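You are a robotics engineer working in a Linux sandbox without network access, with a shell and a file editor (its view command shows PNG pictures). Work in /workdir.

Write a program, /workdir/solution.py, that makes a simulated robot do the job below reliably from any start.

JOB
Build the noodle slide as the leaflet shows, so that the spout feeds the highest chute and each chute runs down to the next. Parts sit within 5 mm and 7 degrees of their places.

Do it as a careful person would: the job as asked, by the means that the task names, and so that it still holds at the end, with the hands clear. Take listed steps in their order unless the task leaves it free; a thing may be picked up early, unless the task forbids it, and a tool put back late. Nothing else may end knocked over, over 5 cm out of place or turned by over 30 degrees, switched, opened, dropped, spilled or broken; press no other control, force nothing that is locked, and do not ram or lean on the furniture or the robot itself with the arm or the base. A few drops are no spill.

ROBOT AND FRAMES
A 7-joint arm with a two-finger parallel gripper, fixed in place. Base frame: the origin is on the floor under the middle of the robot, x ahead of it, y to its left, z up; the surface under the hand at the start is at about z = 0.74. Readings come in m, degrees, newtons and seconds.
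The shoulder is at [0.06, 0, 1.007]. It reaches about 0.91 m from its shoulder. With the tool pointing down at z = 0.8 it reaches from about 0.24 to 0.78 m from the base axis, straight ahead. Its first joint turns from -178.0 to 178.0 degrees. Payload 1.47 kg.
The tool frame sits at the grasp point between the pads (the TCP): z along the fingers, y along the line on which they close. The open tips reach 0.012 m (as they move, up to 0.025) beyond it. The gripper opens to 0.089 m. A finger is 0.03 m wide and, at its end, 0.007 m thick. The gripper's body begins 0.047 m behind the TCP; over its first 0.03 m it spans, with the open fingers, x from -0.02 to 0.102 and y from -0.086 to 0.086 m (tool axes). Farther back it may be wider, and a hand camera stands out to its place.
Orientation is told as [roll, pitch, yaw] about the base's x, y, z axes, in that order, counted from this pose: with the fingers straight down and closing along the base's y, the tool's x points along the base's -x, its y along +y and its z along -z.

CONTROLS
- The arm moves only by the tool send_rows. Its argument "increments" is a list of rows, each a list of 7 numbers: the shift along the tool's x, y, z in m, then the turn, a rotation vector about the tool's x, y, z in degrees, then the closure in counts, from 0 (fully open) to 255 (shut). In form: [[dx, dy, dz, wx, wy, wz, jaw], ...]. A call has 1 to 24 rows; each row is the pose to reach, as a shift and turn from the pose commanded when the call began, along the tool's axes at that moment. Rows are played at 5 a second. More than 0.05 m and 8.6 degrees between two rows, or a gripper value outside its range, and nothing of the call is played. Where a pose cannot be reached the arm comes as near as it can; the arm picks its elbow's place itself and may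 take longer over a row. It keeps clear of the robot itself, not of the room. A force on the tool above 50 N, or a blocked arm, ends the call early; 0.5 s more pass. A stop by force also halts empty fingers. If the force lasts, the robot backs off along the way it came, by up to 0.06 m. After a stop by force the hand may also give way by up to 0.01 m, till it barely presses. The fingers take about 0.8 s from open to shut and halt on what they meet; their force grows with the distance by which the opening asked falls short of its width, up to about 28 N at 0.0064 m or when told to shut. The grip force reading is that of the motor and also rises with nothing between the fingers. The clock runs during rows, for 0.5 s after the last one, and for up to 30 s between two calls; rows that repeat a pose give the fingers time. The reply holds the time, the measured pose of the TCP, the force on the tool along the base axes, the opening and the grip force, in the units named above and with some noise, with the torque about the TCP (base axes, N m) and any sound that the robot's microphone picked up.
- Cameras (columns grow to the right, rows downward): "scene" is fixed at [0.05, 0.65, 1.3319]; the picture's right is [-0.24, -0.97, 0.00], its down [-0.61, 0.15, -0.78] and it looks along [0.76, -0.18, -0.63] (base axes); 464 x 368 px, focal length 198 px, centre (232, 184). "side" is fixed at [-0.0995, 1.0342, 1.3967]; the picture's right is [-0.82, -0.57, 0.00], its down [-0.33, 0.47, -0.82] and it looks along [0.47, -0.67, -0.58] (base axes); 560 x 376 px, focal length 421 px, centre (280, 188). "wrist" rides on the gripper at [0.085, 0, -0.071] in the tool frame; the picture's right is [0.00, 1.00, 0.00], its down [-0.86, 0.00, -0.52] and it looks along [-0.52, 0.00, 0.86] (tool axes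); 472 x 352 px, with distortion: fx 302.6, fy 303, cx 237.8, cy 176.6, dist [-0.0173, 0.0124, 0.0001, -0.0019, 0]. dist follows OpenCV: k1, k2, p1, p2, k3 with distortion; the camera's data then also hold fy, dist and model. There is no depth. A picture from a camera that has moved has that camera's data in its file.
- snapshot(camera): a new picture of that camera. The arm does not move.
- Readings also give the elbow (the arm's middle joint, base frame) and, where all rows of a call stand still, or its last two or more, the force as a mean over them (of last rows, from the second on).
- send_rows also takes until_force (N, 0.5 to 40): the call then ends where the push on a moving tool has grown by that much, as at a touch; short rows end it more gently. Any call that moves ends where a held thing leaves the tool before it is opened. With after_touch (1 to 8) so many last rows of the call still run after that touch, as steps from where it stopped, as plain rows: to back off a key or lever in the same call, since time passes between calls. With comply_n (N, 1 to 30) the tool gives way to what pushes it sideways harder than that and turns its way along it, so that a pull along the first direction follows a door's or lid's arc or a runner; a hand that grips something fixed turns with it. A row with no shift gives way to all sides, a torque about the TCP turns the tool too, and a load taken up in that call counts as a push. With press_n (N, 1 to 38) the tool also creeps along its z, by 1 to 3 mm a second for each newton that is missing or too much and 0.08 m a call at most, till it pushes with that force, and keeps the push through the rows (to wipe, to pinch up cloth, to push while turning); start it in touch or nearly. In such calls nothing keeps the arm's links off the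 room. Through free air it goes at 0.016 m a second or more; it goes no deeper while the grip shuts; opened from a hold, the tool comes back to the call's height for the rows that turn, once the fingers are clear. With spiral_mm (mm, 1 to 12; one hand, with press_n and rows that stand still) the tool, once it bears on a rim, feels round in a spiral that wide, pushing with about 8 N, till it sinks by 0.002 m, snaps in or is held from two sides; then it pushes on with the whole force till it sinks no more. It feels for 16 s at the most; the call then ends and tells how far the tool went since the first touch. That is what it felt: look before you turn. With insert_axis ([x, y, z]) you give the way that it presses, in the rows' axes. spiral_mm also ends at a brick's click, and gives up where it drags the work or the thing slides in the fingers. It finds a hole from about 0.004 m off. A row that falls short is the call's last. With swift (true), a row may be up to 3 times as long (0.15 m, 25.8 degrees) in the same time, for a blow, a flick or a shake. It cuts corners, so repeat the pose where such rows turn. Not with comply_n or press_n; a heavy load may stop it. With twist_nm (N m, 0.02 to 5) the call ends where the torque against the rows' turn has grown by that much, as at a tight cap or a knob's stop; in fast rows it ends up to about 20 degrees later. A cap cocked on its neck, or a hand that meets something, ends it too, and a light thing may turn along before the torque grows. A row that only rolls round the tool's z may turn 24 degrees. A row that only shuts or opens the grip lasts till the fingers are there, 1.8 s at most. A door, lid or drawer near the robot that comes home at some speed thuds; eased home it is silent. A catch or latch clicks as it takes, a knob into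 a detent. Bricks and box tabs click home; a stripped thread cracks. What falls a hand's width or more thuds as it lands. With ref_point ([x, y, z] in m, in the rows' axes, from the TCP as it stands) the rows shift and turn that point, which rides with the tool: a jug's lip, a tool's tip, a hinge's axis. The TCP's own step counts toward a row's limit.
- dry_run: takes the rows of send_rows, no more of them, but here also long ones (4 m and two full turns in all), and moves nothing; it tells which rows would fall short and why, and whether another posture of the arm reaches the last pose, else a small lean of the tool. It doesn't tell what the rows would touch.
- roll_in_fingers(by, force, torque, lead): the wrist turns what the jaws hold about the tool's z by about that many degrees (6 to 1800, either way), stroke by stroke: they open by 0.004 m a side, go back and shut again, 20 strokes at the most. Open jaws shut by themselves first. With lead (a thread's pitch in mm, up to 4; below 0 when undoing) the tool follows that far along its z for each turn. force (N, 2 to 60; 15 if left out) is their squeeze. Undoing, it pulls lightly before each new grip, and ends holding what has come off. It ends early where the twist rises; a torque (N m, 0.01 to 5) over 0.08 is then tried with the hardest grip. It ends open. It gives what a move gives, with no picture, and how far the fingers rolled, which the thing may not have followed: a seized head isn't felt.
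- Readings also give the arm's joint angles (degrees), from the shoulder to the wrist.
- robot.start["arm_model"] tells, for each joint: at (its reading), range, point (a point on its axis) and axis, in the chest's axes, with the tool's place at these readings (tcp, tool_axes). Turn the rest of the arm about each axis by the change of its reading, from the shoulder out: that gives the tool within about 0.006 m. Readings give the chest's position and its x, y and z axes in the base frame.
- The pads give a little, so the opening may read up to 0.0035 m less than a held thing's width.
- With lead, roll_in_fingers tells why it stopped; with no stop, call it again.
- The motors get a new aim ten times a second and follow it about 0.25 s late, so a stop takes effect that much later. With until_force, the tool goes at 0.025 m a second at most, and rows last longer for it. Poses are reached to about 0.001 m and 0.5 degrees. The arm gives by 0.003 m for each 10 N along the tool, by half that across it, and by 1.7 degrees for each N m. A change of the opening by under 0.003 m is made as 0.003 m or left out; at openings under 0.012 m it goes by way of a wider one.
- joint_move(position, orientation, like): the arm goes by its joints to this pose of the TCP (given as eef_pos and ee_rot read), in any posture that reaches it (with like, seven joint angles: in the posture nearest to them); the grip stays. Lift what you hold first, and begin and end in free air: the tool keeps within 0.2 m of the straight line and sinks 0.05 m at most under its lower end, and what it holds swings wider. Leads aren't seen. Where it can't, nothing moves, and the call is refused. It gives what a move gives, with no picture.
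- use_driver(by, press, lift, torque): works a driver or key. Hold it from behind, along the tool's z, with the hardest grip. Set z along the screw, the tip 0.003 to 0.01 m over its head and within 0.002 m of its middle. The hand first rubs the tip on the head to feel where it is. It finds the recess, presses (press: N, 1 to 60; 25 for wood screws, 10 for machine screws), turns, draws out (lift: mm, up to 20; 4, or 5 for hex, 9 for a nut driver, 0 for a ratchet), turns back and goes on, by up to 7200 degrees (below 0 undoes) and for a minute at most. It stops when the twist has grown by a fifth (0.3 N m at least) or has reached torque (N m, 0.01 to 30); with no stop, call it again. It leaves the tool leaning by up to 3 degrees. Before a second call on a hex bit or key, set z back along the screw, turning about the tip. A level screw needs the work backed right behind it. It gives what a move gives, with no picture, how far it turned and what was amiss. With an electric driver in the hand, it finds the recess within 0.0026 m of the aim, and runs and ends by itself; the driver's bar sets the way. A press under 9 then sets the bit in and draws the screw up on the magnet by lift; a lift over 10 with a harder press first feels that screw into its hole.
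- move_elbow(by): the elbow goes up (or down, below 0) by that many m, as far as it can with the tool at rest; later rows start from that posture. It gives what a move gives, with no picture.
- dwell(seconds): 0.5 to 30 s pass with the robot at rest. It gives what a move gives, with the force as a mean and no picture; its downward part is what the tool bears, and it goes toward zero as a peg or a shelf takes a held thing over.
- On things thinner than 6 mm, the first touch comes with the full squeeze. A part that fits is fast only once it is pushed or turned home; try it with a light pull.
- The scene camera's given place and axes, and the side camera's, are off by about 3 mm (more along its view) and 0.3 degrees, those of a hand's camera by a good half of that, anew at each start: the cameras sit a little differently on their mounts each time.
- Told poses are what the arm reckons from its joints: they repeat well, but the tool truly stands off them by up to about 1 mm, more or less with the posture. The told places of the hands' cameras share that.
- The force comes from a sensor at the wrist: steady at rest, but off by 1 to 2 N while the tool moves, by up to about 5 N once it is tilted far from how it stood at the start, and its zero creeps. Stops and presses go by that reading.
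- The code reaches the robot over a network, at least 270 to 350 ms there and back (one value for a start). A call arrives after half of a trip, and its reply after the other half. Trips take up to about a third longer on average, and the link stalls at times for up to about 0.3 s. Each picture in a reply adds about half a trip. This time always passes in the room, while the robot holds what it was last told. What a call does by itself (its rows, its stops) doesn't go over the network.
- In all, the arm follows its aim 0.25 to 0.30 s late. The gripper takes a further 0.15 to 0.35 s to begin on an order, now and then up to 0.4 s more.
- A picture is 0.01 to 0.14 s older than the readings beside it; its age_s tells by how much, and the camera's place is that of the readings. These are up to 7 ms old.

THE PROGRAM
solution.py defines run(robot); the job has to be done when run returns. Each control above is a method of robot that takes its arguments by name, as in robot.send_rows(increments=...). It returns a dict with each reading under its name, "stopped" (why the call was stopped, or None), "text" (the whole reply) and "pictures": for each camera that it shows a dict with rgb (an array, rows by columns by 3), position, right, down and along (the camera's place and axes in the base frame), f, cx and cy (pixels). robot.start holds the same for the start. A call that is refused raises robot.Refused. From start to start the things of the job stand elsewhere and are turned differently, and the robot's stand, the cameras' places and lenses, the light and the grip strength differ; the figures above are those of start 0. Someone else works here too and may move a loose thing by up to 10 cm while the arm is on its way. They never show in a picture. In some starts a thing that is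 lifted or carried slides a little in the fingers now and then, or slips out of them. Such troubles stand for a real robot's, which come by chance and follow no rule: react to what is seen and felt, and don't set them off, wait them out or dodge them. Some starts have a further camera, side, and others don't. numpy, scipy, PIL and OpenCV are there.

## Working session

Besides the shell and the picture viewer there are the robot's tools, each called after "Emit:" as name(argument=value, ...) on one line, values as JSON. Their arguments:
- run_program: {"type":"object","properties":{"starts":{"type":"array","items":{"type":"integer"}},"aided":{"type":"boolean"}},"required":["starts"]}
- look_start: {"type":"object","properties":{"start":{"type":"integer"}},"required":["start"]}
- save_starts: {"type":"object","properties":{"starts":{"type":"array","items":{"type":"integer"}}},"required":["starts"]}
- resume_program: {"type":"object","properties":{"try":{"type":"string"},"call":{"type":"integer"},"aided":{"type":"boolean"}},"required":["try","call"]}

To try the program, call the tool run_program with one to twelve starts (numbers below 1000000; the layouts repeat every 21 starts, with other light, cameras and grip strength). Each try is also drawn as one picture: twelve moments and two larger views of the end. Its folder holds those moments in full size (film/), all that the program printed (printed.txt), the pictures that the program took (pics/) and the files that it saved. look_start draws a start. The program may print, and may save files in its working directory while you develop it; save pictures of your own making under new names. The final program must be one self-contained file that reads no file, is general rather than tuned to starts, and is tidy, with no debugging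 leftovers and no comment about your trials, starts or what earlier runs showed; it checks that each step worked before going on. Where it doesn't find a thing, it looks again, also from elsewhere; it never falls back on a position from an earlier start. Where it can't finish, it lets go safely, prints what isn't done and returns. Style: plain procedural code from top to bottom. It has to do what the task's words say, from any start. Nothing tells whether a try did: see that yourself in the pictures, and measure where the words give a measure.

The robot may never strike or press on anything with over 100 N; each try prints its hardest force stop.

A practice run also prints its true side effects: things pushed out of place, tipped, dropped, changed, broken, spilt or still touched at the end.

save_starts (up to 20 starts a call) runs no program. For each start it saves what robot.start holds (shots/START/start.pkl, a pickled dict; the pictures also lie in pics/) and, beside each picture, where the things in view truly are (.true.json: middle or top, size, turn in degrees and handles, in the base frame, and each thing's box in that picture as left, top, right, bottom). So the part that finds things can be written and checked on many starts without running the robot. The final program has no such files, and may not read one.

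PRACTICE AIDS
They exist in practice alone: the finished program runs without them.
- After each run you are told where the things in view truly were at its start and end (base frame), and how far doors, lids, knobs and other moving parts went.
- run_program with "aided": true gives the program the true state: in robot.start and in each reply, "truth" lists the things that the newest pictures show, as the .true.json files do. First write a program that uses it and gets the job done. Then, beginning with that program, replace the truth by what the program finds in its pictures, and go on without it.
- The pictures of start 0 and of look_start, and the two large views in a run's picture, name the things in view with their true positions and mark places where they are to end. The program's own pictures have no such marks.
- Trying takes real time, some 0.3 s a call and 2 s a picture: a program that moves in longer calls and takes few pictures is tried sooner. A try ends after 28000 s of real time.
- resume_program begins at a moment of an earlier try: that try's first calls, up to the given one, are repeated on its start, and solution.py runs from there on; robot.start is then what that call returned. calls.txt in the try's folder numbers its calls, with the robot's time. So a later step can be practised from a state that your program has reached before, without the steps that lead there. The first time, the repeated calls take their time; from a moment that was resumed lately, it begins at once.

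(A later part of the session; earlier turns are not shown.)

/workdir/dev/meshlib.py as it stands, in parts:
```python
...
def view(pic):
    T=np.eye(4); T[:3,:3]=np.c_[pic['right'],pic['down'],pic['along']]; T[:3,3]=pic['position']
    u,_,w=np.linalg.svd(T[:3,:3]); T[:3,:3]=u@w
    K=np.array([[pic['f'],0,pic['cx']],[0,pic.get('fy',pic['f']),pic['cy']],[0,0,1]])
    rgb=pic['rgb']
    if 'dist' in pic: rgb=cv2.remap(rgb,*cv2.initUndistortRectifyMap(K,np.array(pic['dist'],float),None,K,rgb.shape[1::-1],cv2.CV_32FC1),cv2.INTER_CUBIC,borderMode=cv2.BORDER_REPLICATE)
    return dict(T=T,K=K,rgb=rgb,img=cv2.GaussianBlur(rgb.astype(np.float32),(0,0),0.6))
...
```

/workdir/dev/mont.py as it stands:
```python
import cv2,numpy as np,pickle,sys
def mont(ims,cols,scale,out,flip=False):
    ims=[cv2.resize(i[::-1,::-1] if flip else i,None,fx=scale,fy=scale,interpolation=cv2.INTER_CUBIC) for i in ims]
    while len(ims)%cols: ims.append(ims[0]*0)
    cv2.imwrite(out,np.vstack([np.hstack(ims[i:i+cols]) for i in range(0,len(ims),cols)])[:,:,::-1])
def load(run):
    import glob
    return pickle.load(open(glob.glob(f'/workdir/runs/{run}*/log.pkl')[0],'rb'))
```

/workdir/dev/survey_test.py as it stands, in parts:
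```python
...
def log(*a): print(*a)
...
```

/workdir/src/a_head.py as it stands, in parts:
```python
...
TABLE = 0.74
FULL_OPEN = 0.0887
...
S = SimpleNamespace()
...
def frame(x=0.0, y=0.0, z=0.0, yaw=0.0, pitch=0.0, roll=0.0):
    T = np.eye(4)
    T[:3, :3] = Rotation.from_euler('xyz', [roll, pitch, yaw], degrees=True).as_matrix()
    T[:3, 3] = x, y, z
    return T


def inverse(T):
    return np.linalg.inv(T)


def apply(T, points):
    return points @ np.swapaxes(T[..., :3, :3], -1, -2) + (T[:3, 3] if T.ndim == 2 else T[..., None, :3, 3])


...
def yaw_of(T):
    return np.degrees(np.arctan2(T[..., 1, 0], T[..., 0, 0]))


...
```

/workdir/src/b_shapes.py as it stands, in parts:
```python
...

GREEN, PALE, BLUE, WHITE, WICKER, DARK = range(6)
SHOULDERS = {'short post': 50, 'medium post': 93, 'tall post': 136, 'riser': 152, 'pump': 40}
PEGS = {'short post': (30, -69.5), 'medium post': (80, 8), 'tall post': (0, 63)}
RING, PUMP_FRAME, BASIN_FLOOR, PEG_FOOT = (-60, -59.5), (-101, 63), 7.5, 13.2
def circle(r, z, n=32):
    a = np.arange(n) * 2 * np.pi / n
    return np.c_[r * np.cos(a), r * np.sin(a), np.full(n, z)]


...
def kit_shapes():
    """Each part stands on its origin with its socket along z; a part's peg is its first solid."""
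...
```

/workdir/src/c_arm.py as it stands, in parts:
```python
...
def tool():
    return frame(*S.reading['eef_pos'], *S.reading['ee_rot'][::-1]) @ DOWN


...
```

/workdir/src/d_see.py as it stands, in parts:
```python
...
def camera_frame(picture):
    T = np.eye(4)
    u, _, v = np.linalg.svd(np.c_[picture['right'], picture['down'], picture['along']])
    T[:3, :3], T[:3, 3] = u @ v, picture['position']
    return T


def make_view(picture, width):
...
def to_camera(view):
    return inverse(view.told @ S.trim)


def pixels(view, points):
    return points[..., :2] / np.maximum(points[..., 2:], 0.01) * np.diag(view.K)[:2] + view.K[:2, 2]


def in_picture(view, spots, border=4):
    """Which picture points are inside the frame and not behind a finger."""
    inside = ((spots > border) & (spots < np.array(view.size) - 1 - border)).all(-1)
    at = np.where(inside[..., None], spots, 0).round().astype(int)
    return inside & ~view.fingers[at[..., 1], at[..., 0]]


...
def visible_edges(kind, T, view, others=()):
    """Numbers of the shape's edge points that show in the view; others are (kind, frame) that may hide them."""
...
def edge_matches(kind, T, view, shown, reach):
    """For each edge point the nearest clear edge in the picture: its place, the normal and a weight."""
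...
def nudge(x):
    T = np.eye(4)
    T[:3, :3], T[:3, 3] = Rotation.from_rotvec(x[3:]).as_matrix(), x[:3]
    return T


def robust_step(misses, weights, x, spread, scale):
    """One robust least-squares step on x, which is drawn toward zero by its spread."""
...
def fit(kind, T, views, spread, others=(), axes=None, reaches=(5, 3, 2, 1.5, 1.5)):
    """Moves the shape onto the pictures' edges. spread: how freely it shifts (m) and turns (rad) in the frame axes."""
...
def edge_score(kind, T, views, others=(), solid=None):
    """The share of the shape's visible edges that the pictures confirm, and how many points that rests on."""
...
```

View /workdir/v/m.png

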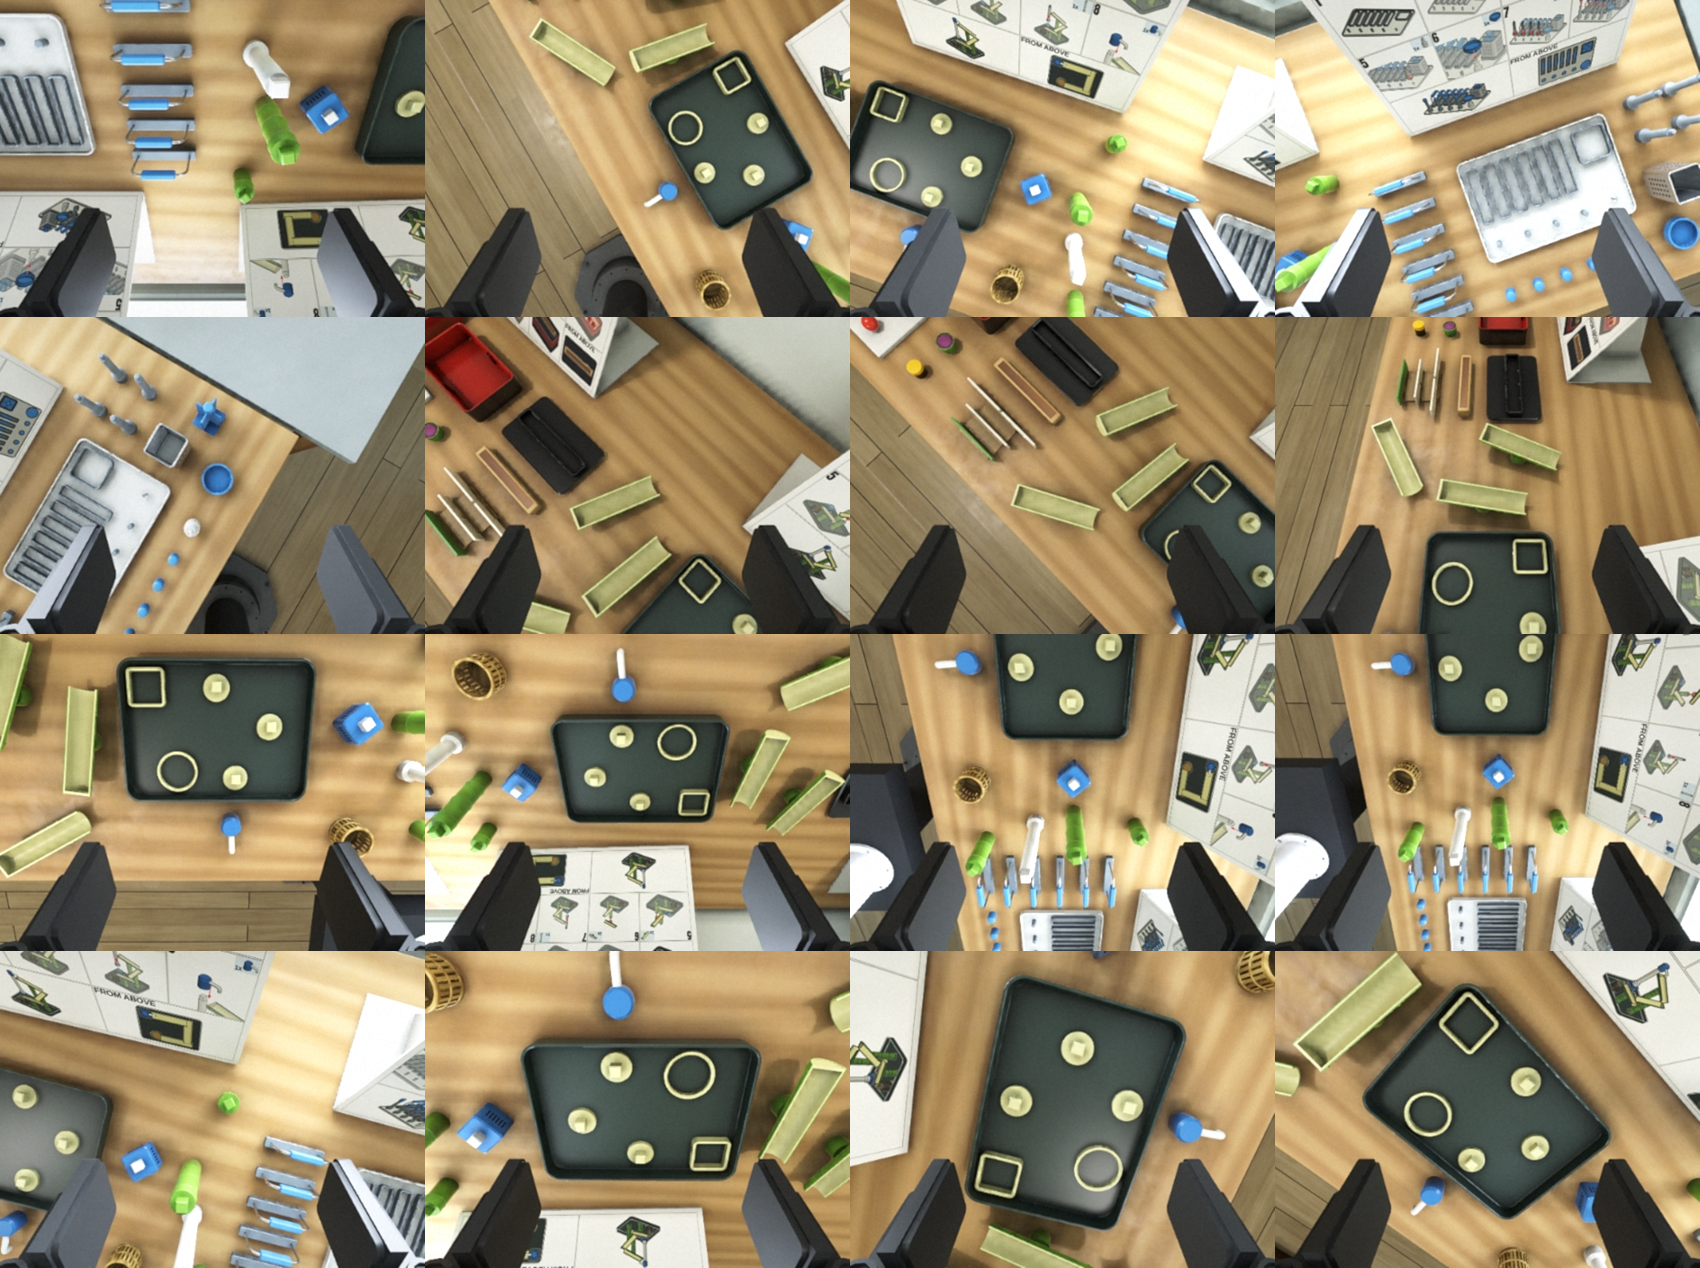

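```bash
cd /workdir; cat > dev/t2.py <<'E'
import sys; sys.path.insert(0,'dev')
from mont import *
import glob
ims=[]
for s in range(21):
    L=dict(pickle.load(open(glob.glob(f'runs/01[123]_start{s}/log.pkl')[0],'rb')))
    ims.append(L[sys.argv[1]]['pictures']['wrist']['rgb'])
mont(ims,5,0.75,'v/m.png')
E
python dev/t2.py b0,0.05
```

```text
(no output)
```

View /workdir/v/m.png

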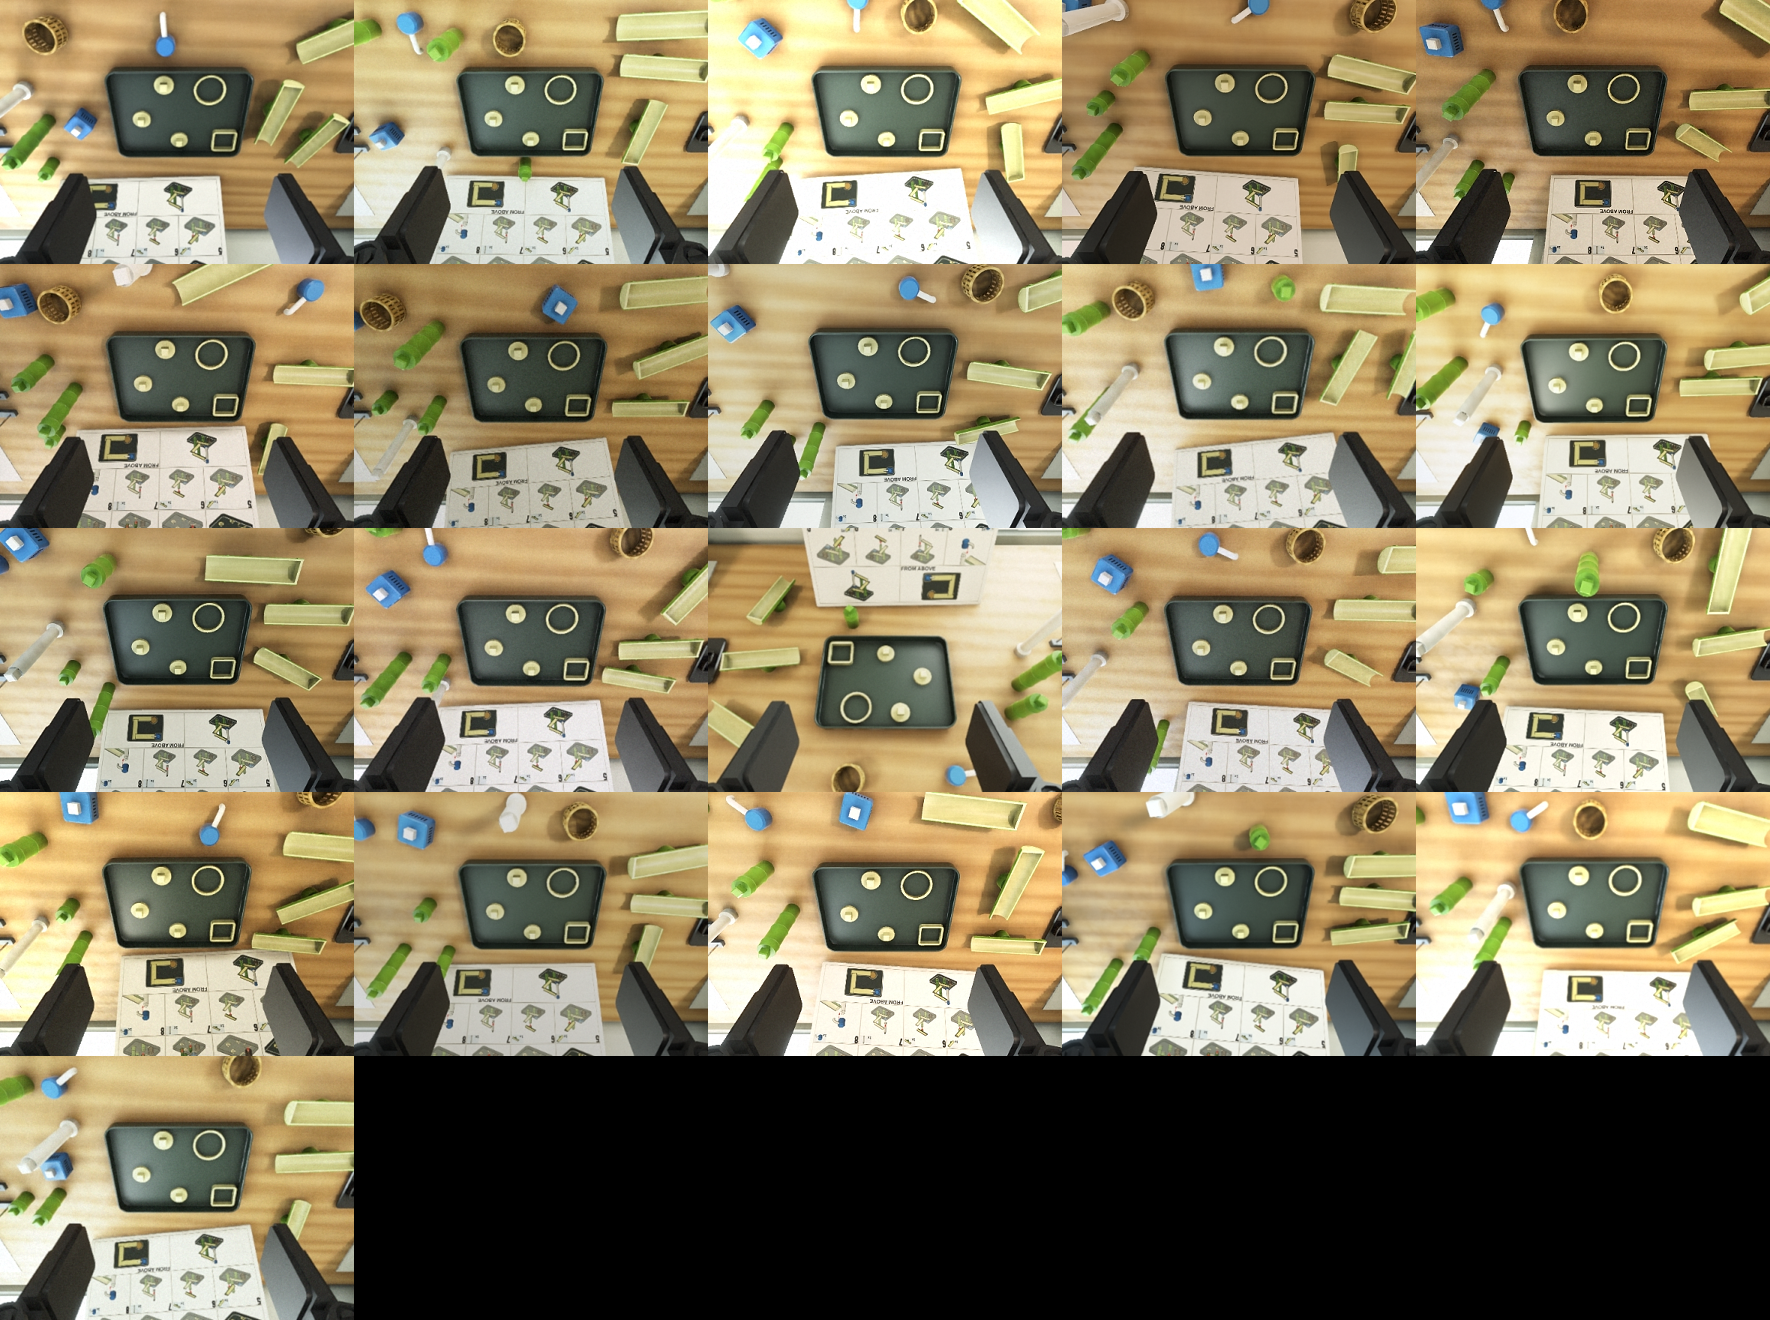

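```bash
cd /workdir
cat > dev/lib.py <<'E'
import sys,glob,pickle,time,os
sys.path.insert(0,'/workdir/dev')
from mont import *
for f in sorted(glob.glob('/workdir/src/[a-z]_*.py')):
    exec(compile(open(f).read(),f,'exec'))
np.set_printoptions(suppress=True,precision=4,linewidth=200)
def log(*a): print(*a)
KIND={'short post':'short post','medium post':'medium post','tall post':'tall post','bamboo chute':'chute','noodle strainer':'strainer','water pump':'pump','riser pipe':'riser','spout head':'spout','slide basin':'basin'}
def init(start):
    S.reading=start; S.jaw=0; S.floor=TABLE
    S.arm={k:np.array(v,float) for k,v in start['arm_model'].items()}; S.chest=np.array(start['chest position']); S.shoulder=S.chest+S.arm['point'][1]
    S.mount=inverse(tool())@camera_frame(start['pictures']['wrist']); S.trim=np.eye(4)
    if not hasattr(S,'shapes'): S.shapes=kit_shapes()
def survey_data(s):
    L=pickle.load(open(glob.glob(f'/workdir/runs/01[123]_start{s}/log.pkl')[0],'rb'))
    init(L[0][1])
    views=[make_view(r['pictures']['wrist'],FULL_OPEN) for n,r in L[1:]]
    for v,(n,r) in zip(views,L[1:]): v.name=n
    truth=[]
    for n,r in L[::-1]:
        tr=r['truth']
        if any(t['name']=='slide basin' for t in tr): break
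    for t in tr:
        k=KIND.get(t['name'])
        if k:
            m=t['middle']; T=frame(m[0],m[1],TABLE,yaw=t['turn'])
            if k=='spout': T=T@frame(-0.018)
            truth.append((k,T))
    return L,views,truth
def render(view,things):
    lab=np.full(view.size[::-1],255,np.uint8); tris=[];cols=[]
    for k,T in things:
        for kk in ([k,'basin wall'] if k=='basin' else [k]):
            t=apply(to_camera(view)@T,S.shapes[kk].triangles); keep=(np.linalg.det(t)<0)&(t[...,2].min(1)>.03)
            tris.append(t[keep]); cols.append(S.shapes[kk].colours[keep]+(100 if kk=='basin wall' else 0))
    tris=np.vstack(tris); cols=np.concatenate(cols)
    d=np.linalg.norm(tris.mean(1),axis=1)+(cols>=100)*10
    P=(pixels(view,tris)*16).round().astype(np.int32)
    for i in np.argsort(-d): cv2.fillConvexPoly(lab,P[i],int(cols[i]%100),cv2.LINE_8,4)
    return lab
def overlay(view,things,scale=2,colour=(255,0,0)):
    im=cv2.resize(view.rgb,None,fx=scale,fy=scale,interpolation=cv2.INTER_CUBIC)
    for k,T in things:
        sh=visible_edges(k,T,view); P=(pixels(view,apply(to_camera(view)@T,S.shapes[k].edge[sh]))+.5)*scale-.5
        for p in P: im[int(round(p[1])),int(round(p[0]))]=colour
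    return im
E
python -c "
import pickle;L=pickle.load(open('/workdir/runs/012_start0/log.pkl','rb'));print(L[3][1]['truth'][0]); print([t for t in L[3][1]['truth'] if 'basin' in t['name']])"
```

```text
{'name': 'short post', 'centre': [0.636, 0.111, 0.772], 'size': [0.032, 0.032, 0.064], 'yaw': -49.0, 'tilt': 0, 'foot_top_z': [0.74, 0.804]}
[]
```

```bash
cd /workdir; sed -i "s/m=t\['middle'\]; T=frame(m\[0\],m\[1\],TABLE,yaw=t\['turn'\])/m=t['centre']; T=frame(m[0],m[1],TABLE,yaw=t['yaw'])/" dev/lib.py
cat > dev/t3.py <<'E'
from lib import *
import matplotlib; matplotlib.use('Agg'); import matplotlib.pyplot as plt
fig,ax=plt.subplots(4,6,figsize=(20,13)); ax=ax.ravel()
data={}
for s in range(21):
    L,views,truth=survey_data(s)
    B=[T for k,T in truth if k=='basin']
    if not B: print('nobasin',s); continue
    B=B[0]; D=[]
    for v in views:
        lab=render(v,truth)
        yy,xx=np.mgrid[:v.size[1],:v.size[0]]
        ray=np.stack([(xx-v.K[0,2])/v.K[0,0],(yy-v.K[1,2])/v.K[1,1],np.ones_like(xx)],-1)@v.told[:3,:3].T
        P=v.told[:3,3]+ray*((TABLE-v.told[2,3])/ray[...,2])[...,None]
        Pl=apply(inverse(B),P)
        lab[(lab==255)&(abs(Pl[...,0])<.33)&(Pl[...,1]>-.23)&(Pl[...,1]<.12)&(ray[...,2]<0)]=6
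        for c in range(7):
            m=cv2.erode((lab==c).astype(np.uint8),np.ones((3,3) if c<6 else (9,9),np.uint8))>0; m&=~v.fingers
            px=v.image[m]; 
            if len(px): px=px[np.random.choice(len(px),min(len(px),300),replace=False)]; D.append(np.c_[px,np.full(len(px),c),np.full(len(px),views.index(v))])
    D=np.vstack(D); data[s]=D
    a=np.log(D[:,0]/D[:,1].clip(1)+1e-3); b=np.log(D[:,2].clip(1)/D[:,1].clip(1))
    for c,col in [(6,'orange'),(4,'brown'),(5,'k'),(0,'g'),(1,'y'),(2,'b'),(3,'m')]:
        m=D[:,3]==c; ax[s].plot(a[m],b[m],'.',color=col,ms=1)
    ax[s].set_xlim(-1,.6); ax[s].set_ylim(-1.6,.7); ax[s].grid(); ax[s].set_title(s)
plt.tight_layout(); plt.savefig('/workdir/v/m.png',dpi=85); pickle.dump(data,open('/workdir/v/col.pkl','wb'))
E
cd dev; time python t3.py
```

```text
Traceback (most recent call last):
  File "/workdir/dev/t3.py", line 2, in <module>
    import matplotlib; matplotlib.use('Agg'); import matplotlib.pyplot as plt
    ^^^^^^^^^^^^^^^^^
ModuleNotFoundError: No module named 'matplotlib'

real	0m0.564s
user	0m0.624s
sys	0m0.061s
```

View /workdir/v/m.png

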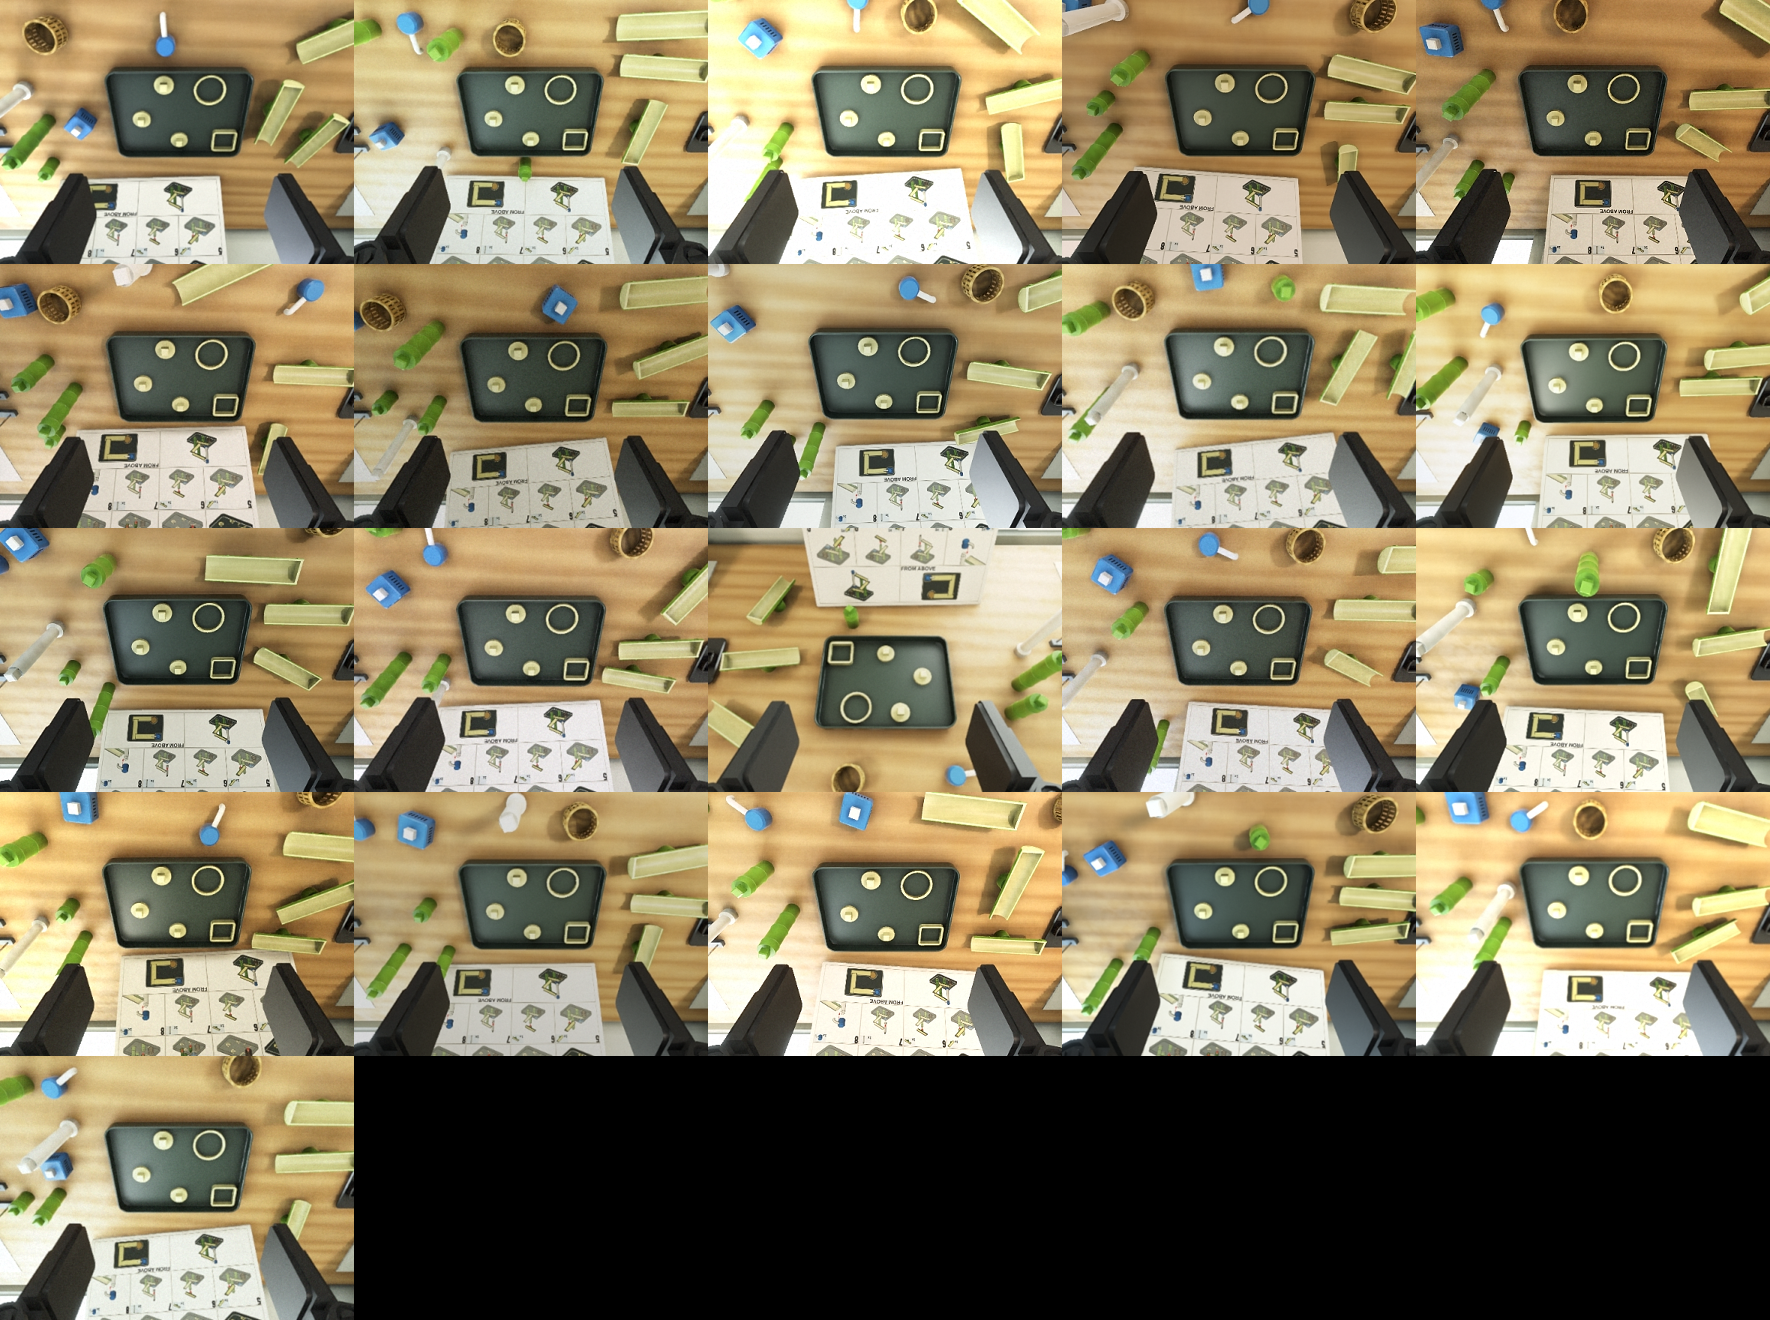

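```bash
cd /workdir; python - <<'E'
s=open('dev/t3.py').read()
s=s.replace("import matplotlib; matplotlib.use('Agg'); import matplotlib.pyplot as plt\n","").replace("fig,ax=plt.subplots(4,6,figsize=(20,13)); ax=ax.ravel()\n","")
s=s[:s.index("    a=np.log")]+"pickle.dump(data,open('/workdir/v/col.pkl','wb'))\n"
open('dev/t3.py','w').write(s)
E
cat > dev/t4.py <<'E'
from lib import *
data=pickle.load(open('/workdir/v/col.pkl','rb'))
ims=[]
for s,D in data.items():
    if s%2: continue
    a=np.log(D[:,0].clip(1)/D[:,1].clip(1)); b=np.log(D[:,2].clip(1)/D[:,1].clip(1))
    im=np.full((400,360,3),255,np.uint8)
    X=lambda a:((a+.7)*300); Y=lambda b:((.5-b)*220)
    for g in np.arange(-.6,.5,.2): im[:,int(X(g))]=220
    for g in np.arange(-1.2,.5,.2): im[int(Y(g))]=220
    im[:,int(X(0))]=120; im[int(Y(0))]=120
    for c,col in [(4,(130,60,20)),(6,(255,160,0)),(5,(0,0,0)),(0,(0,160,0)),(1,(190,200,0)),(2,(0,0,255)),(3,(255,0,255))]:
        m=D[:,3]==c; im[Y(b[m]).clip(0,399).astype(int),X(a[m]).clip(0,359).astype(int)]=col
    cv2.putText(im,str(s),(5,390),0,1,(0,0,0)); ims.append(im)
mont(ims,4,1,'/workdir/v/m.png')
E
cd dev; time python t3.py; python t4.py
```

```text
Traceback (most recent call last):
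  File "/workdir/dev/t3.py", line 18, in <module>
    if len(px): px=px[np.random.choice(len(px),min(len(px),300),replace=False)]; D.append(np.c_[px,np.full(len(px),c),np.full(len(px),views.index(v))])
                                                                                                                                      ~~~~~~~~~~~^^^
ValueError: The truth value of an array with more than one element is ambiguous. Use a.any() or a.all()

real	0m0.876s
user	0m1.019s
sys	0m0.065s
Traceback (most recent call last):
  File "/workdir/dev/t4.py", line 2, in <module>
    data=pickle.load(open('/workdir/v/col.pkl','rb'))
                     ~~~~^^^^^^^^^^^^^^^^^^^^^^^^^^^
FileNotFoundError: [Errno 2] No such file or directory: '/workdir/v/col.pkl'
```

```bash
cd /workdir/dev; sed -i 's/views.index(v)/[id(w) for w in views].index(id(v))/' t3.py; time python t3.py && python t4.py
```

```text
real	0m6.364s
user	0m6.814s
sys	0m0.326s
```

View /workdir/v/m.png

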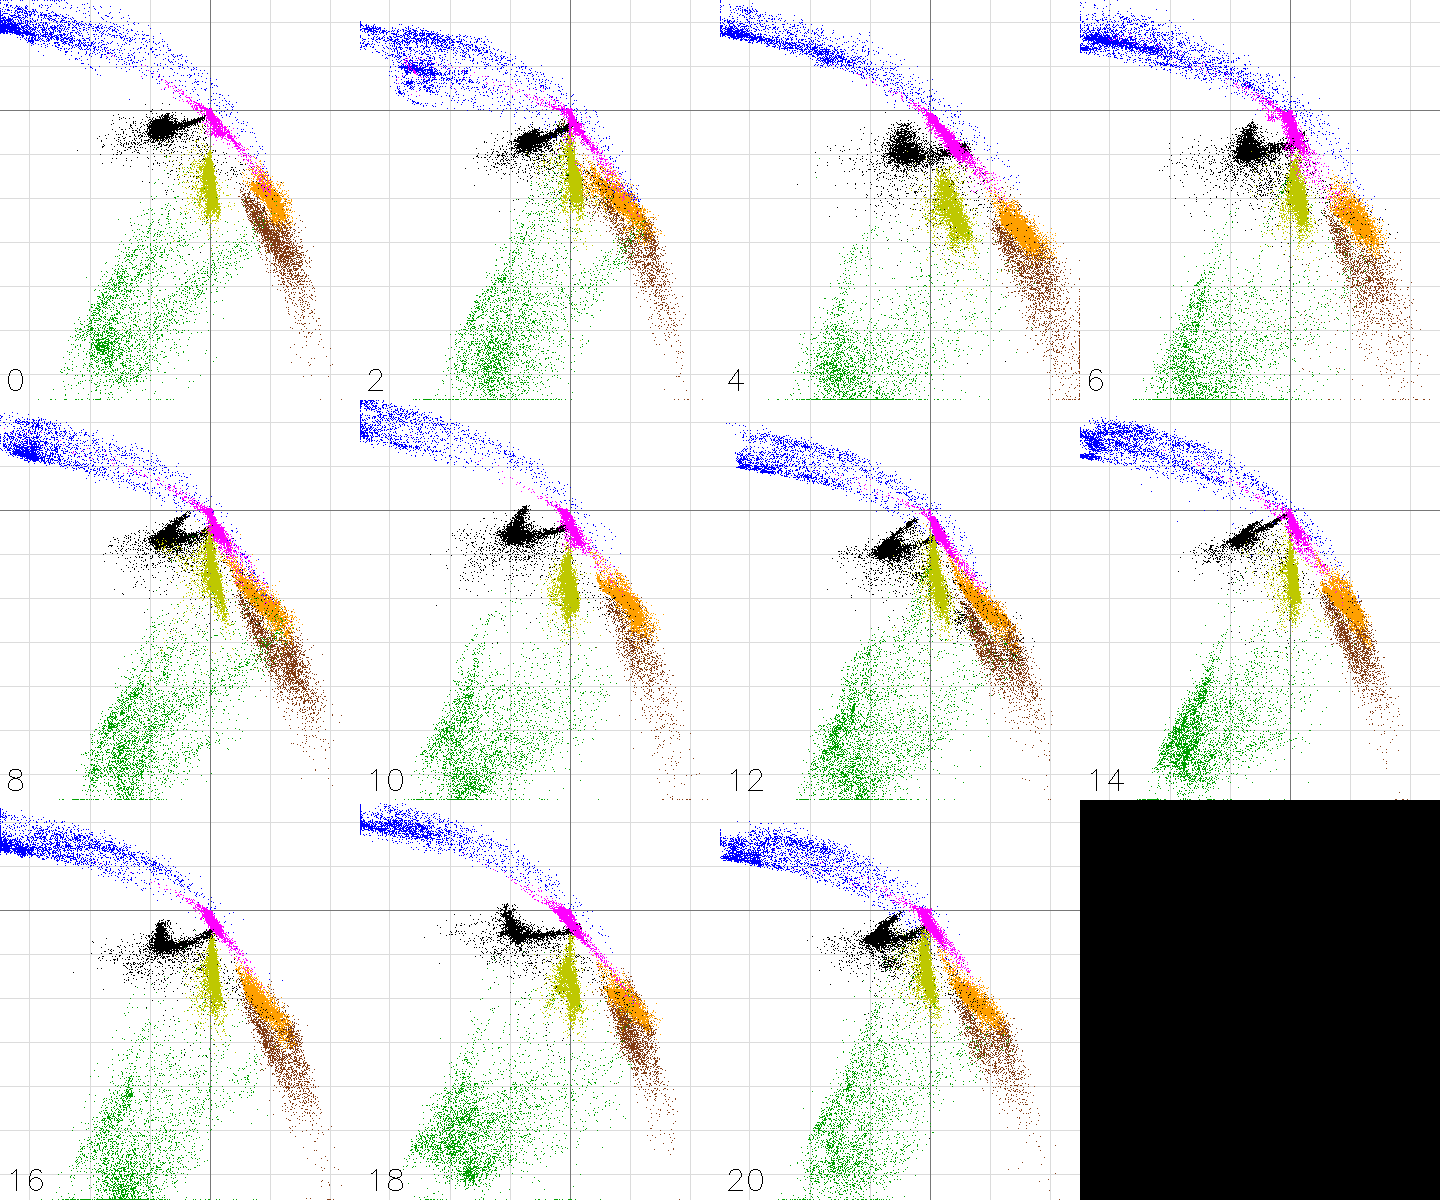

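```bash
cd /workdir; sed -i 's/^GREEN, PALE, BLUE, WHITE, WICKER, DARK = range(6)/GREEN, PALE, BLUE, WHITE, WICKER, WOOD, DARK = range(7)/' src/b_shapes.py
cat > src/e_find.py <<'E'
# ---------------------------------------------------------------- finding things by colour

HUES = [(GREEN, -0.3, -1.1), (GREEN, -0.18, -0.7), (GREEN, -0.05, -0.9), (PALE, 0, -0.22), (PALE, 0, -0.42),
        (BLUE, -0.3, 0.18), (BLUE, -0.7, 0.35), (WHITE, 0.01, -0.04), (WHITE, 0.06, -0.12), (DARK, -0.15, -0.1),
        (WOOD, 0.11, -0.27), (WOOD, 0.17, -0.45), (WOOD, 0.2, -0.75)]


def chroma(rgb):
    logs = np.log(np.maximum(rgb, 1))
    return logs[..., ::2] - logs[..., 1:2]


def calibrate(basin, views):
    """Finds the camera's true seat on the hand and its colour cast from views of the empty basin; returns the basin's frame."""
    spread = np.array([0.01, 0.01, 0.0003, 1e-7, 1e-7, 0.05] + [0.004] * 3 + [0.008] * 3)
    x, edge, T = np.zeros(12), S.shapes['basin'].edge, basin
    for reach in (4, 3, 2, 1.5, 1.5):
        shown = [visible_edges('basin', T, view, [('basin wall', T)]) for view in views]
        found = [edge_matches('basin', T, view, k, reach) for view, k in zip(views, shown)]

        def misses(x):
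            return np.concatenate([((pixels(view, apply(inverse(view.told @ nudge(x[6:])) @ basin @ nudge(x[:6]), edge[k])) - spots) * across).sum(1)
                                   for view, k, (spots, across, _) in zip(views, shown, found)])

        x = robust_step(misses, np.concatenate([w for _, _, w in found]), x, spread, 0.35 * reach)
        T, S.trim = basin @ nudge(x[:6]), nudge(x[6:])
    discs = np.vstack([circle(14, PEG_FOOT) + (*place, 0) for place in PEGS.values()]) / 1000
    samples = []
    for view in views:
        spots = pixels(view, apply(to_camera(view) @ T, discs))
        at = spots[in_picture(view, spots)].round().astype(int)
        samples += list(chroma(view.image[at[:, 1], at[:, 0]]))
    S.cast = np.array([1, 0.7]) * (np.median(samples, 0) - (0, -0.3))
    return T


def colour_labels(view):
    """The colour class of each pixel."""
    hues = np.array(HUES)
    distance = (((chroma(view.image) - S.cast)[..., None, :] - hues[:, 1:]) ** 2 * (1, 0.25)).sum(-1)
    labels = hues[distance.argmin(-1), 0].astype(np.uint8)
    light = view.image.max(2)
    around = cv2.medianBlur(light.astype(np.uint8), 61)
    labels[np.isin(labels, (WHITE, PALE)) & (light < np.minimum(0.5 * around + 20, 120))] = DARK
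    warm = labels == WOOD
    level = np.where(warm, np.log(light + 10), 6).astype(np.float32)
    pits = cv2.morphologyEx(level, cv2.MORPH_CLOSE, np.ones((7, 7), np.uint8)) - level
    inner = cv2.erode(warm.astype(np.uint8), np.ones((3, 3), np.uint8))
    labels[warm & (cv2.GaussianBlur(np.minimum(pits, 0.4) * inner, (0, 0), 2.5) > 0.075)] = WICKER
    return labels
E
cat > dev/t5.py <<'E'
from lib import *
PAL=np.array([(0,170,0),(220,230,120),(0,60,255),(255,255,255),(255,0,0),(200,140,70),(0,0,0)],np.uint8)
ims=[]
for s in range(21):
    L,views,truth=survey_data(s)
    sc,B=max((r['spot'] for n,r in L[1:5]),key=lambda t:t[0])
    t0=time.time()
    B=fit('basin',B,views[-3:],[.01,.01,0,0,0,.05]); B=calibrate(B,views)
    Bt=[T for k,T in truth if k=='basin'][0]
    print(s,(B[:3,3]-Bt[:3,3]).round(4)*1000,round(yaw_of(B)-yaw_of(Bt),2),(S.trim[:3,3]*1000).round(1),Rotation.from_matrix(S.trim[:3,:3]).as_rotvec(degrees=True).round(2),S.cast.round(2),np.round(edge_score('basin',B,views[-3:]),2),round(time.time()-t0,1))
    pickle.dump((B,S.trim,S.cast),open(f'/workdir/v/cal{s}.pkl','wb'))
    if s in (2,4,6,19):
        for i in (9,11): ims+=[views[i].rgb,PAL[colour_labels(views[i])]]
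mont(ims,4,.9,'/workdir/v/m.png')
E
cd dev; python t5.py
```

```text
0 [1.1 2.4 0.8] 0.05 [-0.5 -1.9  0.6] [-0.14  0.02 -0.17] [ 0.   -0.01] [   0.75 3399.  ] 0.6
1 [ 2.9 -1.1  0.2] 0.09 [ 2.   1.5 -4.7] [-0.04 -0.22  0.15] [-0.02  0.02] [   0.77 3397.  ] 0.6
2 [ 0.3 -0.3  0.3] 0.03 [1.1 0.9 3.7] [-0.19 -0.11  0.  ] [0.01 0.04] [   0.74 3385.  ] 0.6
3 [0.6 0.4 0.3] -0.01 [-0.6  0.2  3.5] [-0.17 -0.1   0.01] [ 0.08 -0.06] [   0.77 3388.  ] 0.6
4 [2.3 1.2 0.3] 0.03 [0.1 1.2 0.8] [-0.02 -0.06 -0.  ] [ 0.06 -0.09] [   0.81 3391.  ] 0.6
5 [0.6 0.2 0.8] 0.04 [ 0.7 -1.1  1.2] [-0.01 -0.19 -0.05] [ 0.04 -0.01] [   0.77 3409.  ] 0.6
6 [ 3.2 -0.1  0.5] 0.04 [ 0.4 -0.3 -2.5] [ 0.04 -0.12  0.02] [ 0.02 -0.05] [   0.78 3419.  ] 0.6
7 [1.4 2.5 0.4] 0.08 [0.1 2.  1.4] [-0.09  0.22 -0.1 ] [-0.01  0.04] [   0.79 3375.  ] 0.6
8 [2.6 1.4 0.3] 0.05 [-0.9  1.6  4.5] [-0.14  0.12  0.03] [0.   0.06] [   0.72 3404.  ] 0.6
9 [ 1.3 -1.9  0.2] 0.05 [-0.1  0.  -2.9] [0.15 0.15 0.31] [0.   0.04] [   0.77 3415.  ] 0.6
10 [ 2.3 -0.4  0.3] 0.02 [0.4 0.6 0.6] [0.01 0.04 0.12] [-0.01 -0.01] [   0.79 3393.  ] 0.6
11 [ 1.9 -0.8  0.9] 0.09 [1.3 0.8 1.7] [-0.01  0.05 -0.2 ] [0.02 0.02] [   0.77 3412.  ] 0.6
12 [ 1.3 -1.4  0.6] 0.07 [ 1.3 -1.2 -0.7] [-0.07  0.25  0.05] [0.02 0.04] [   0.74 3431.  ] 0.6
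13 [-0.2  0.   0.5] -0.05 [-0.5 -0.9 -1. ] [-0.26  0.3  -0.04] [0.02 0.03] [   0.77 3353.  ] 0.6
14 [2.8 0.9 0.3] 0.07 [ 1.8 -0.1  1.7] [-0.09 -0.06  0.05] [0.01 0.  ] [   0.77 3388.  ] 0.6
15 [-0.1 -0.8  0.9] 0.1 [-0.2 -0.9  1.1] [-0.36 -0.02  0.22] [ 0.03 -0.06] [   0.79 3417.  ] 0.6
16 [1.9 1.7 0.4] 0.07 [-0.5  0.3 -1. ] [0.03 0.01 0.1 ] [0.01 0.02] [   0.74 3396.  ] 0.6
17 [ 2.4 -0.2  0.3] -0.0 [ 1.6 -1.  -1.2] [ 0.1  -0.11 -0.1 ] [0.05 0.  ] [   0.82 3415.  ] 0.6
18 [ 0.5 -0.4  0.9] 0.11 [-1.2  1.3 -1.5] [-0.02  0.01  0.15] [-0.   -0.01] [   0.75 3386.  ] 0.6
19 [-0.3 -0.8  0.5] 0.03 [-1.8  2.   3.1] [0.02 0.13 0.17] [0.   0.03] [   0.69 3428.  ] 0.6
20 [2.5 1.5 0.7] 0.09 [ 0.5  1.1 -1.6] [-0.07  0.02 -0.02] [-0.02  0.06] [   0.74 3408.  ] 0.6
```

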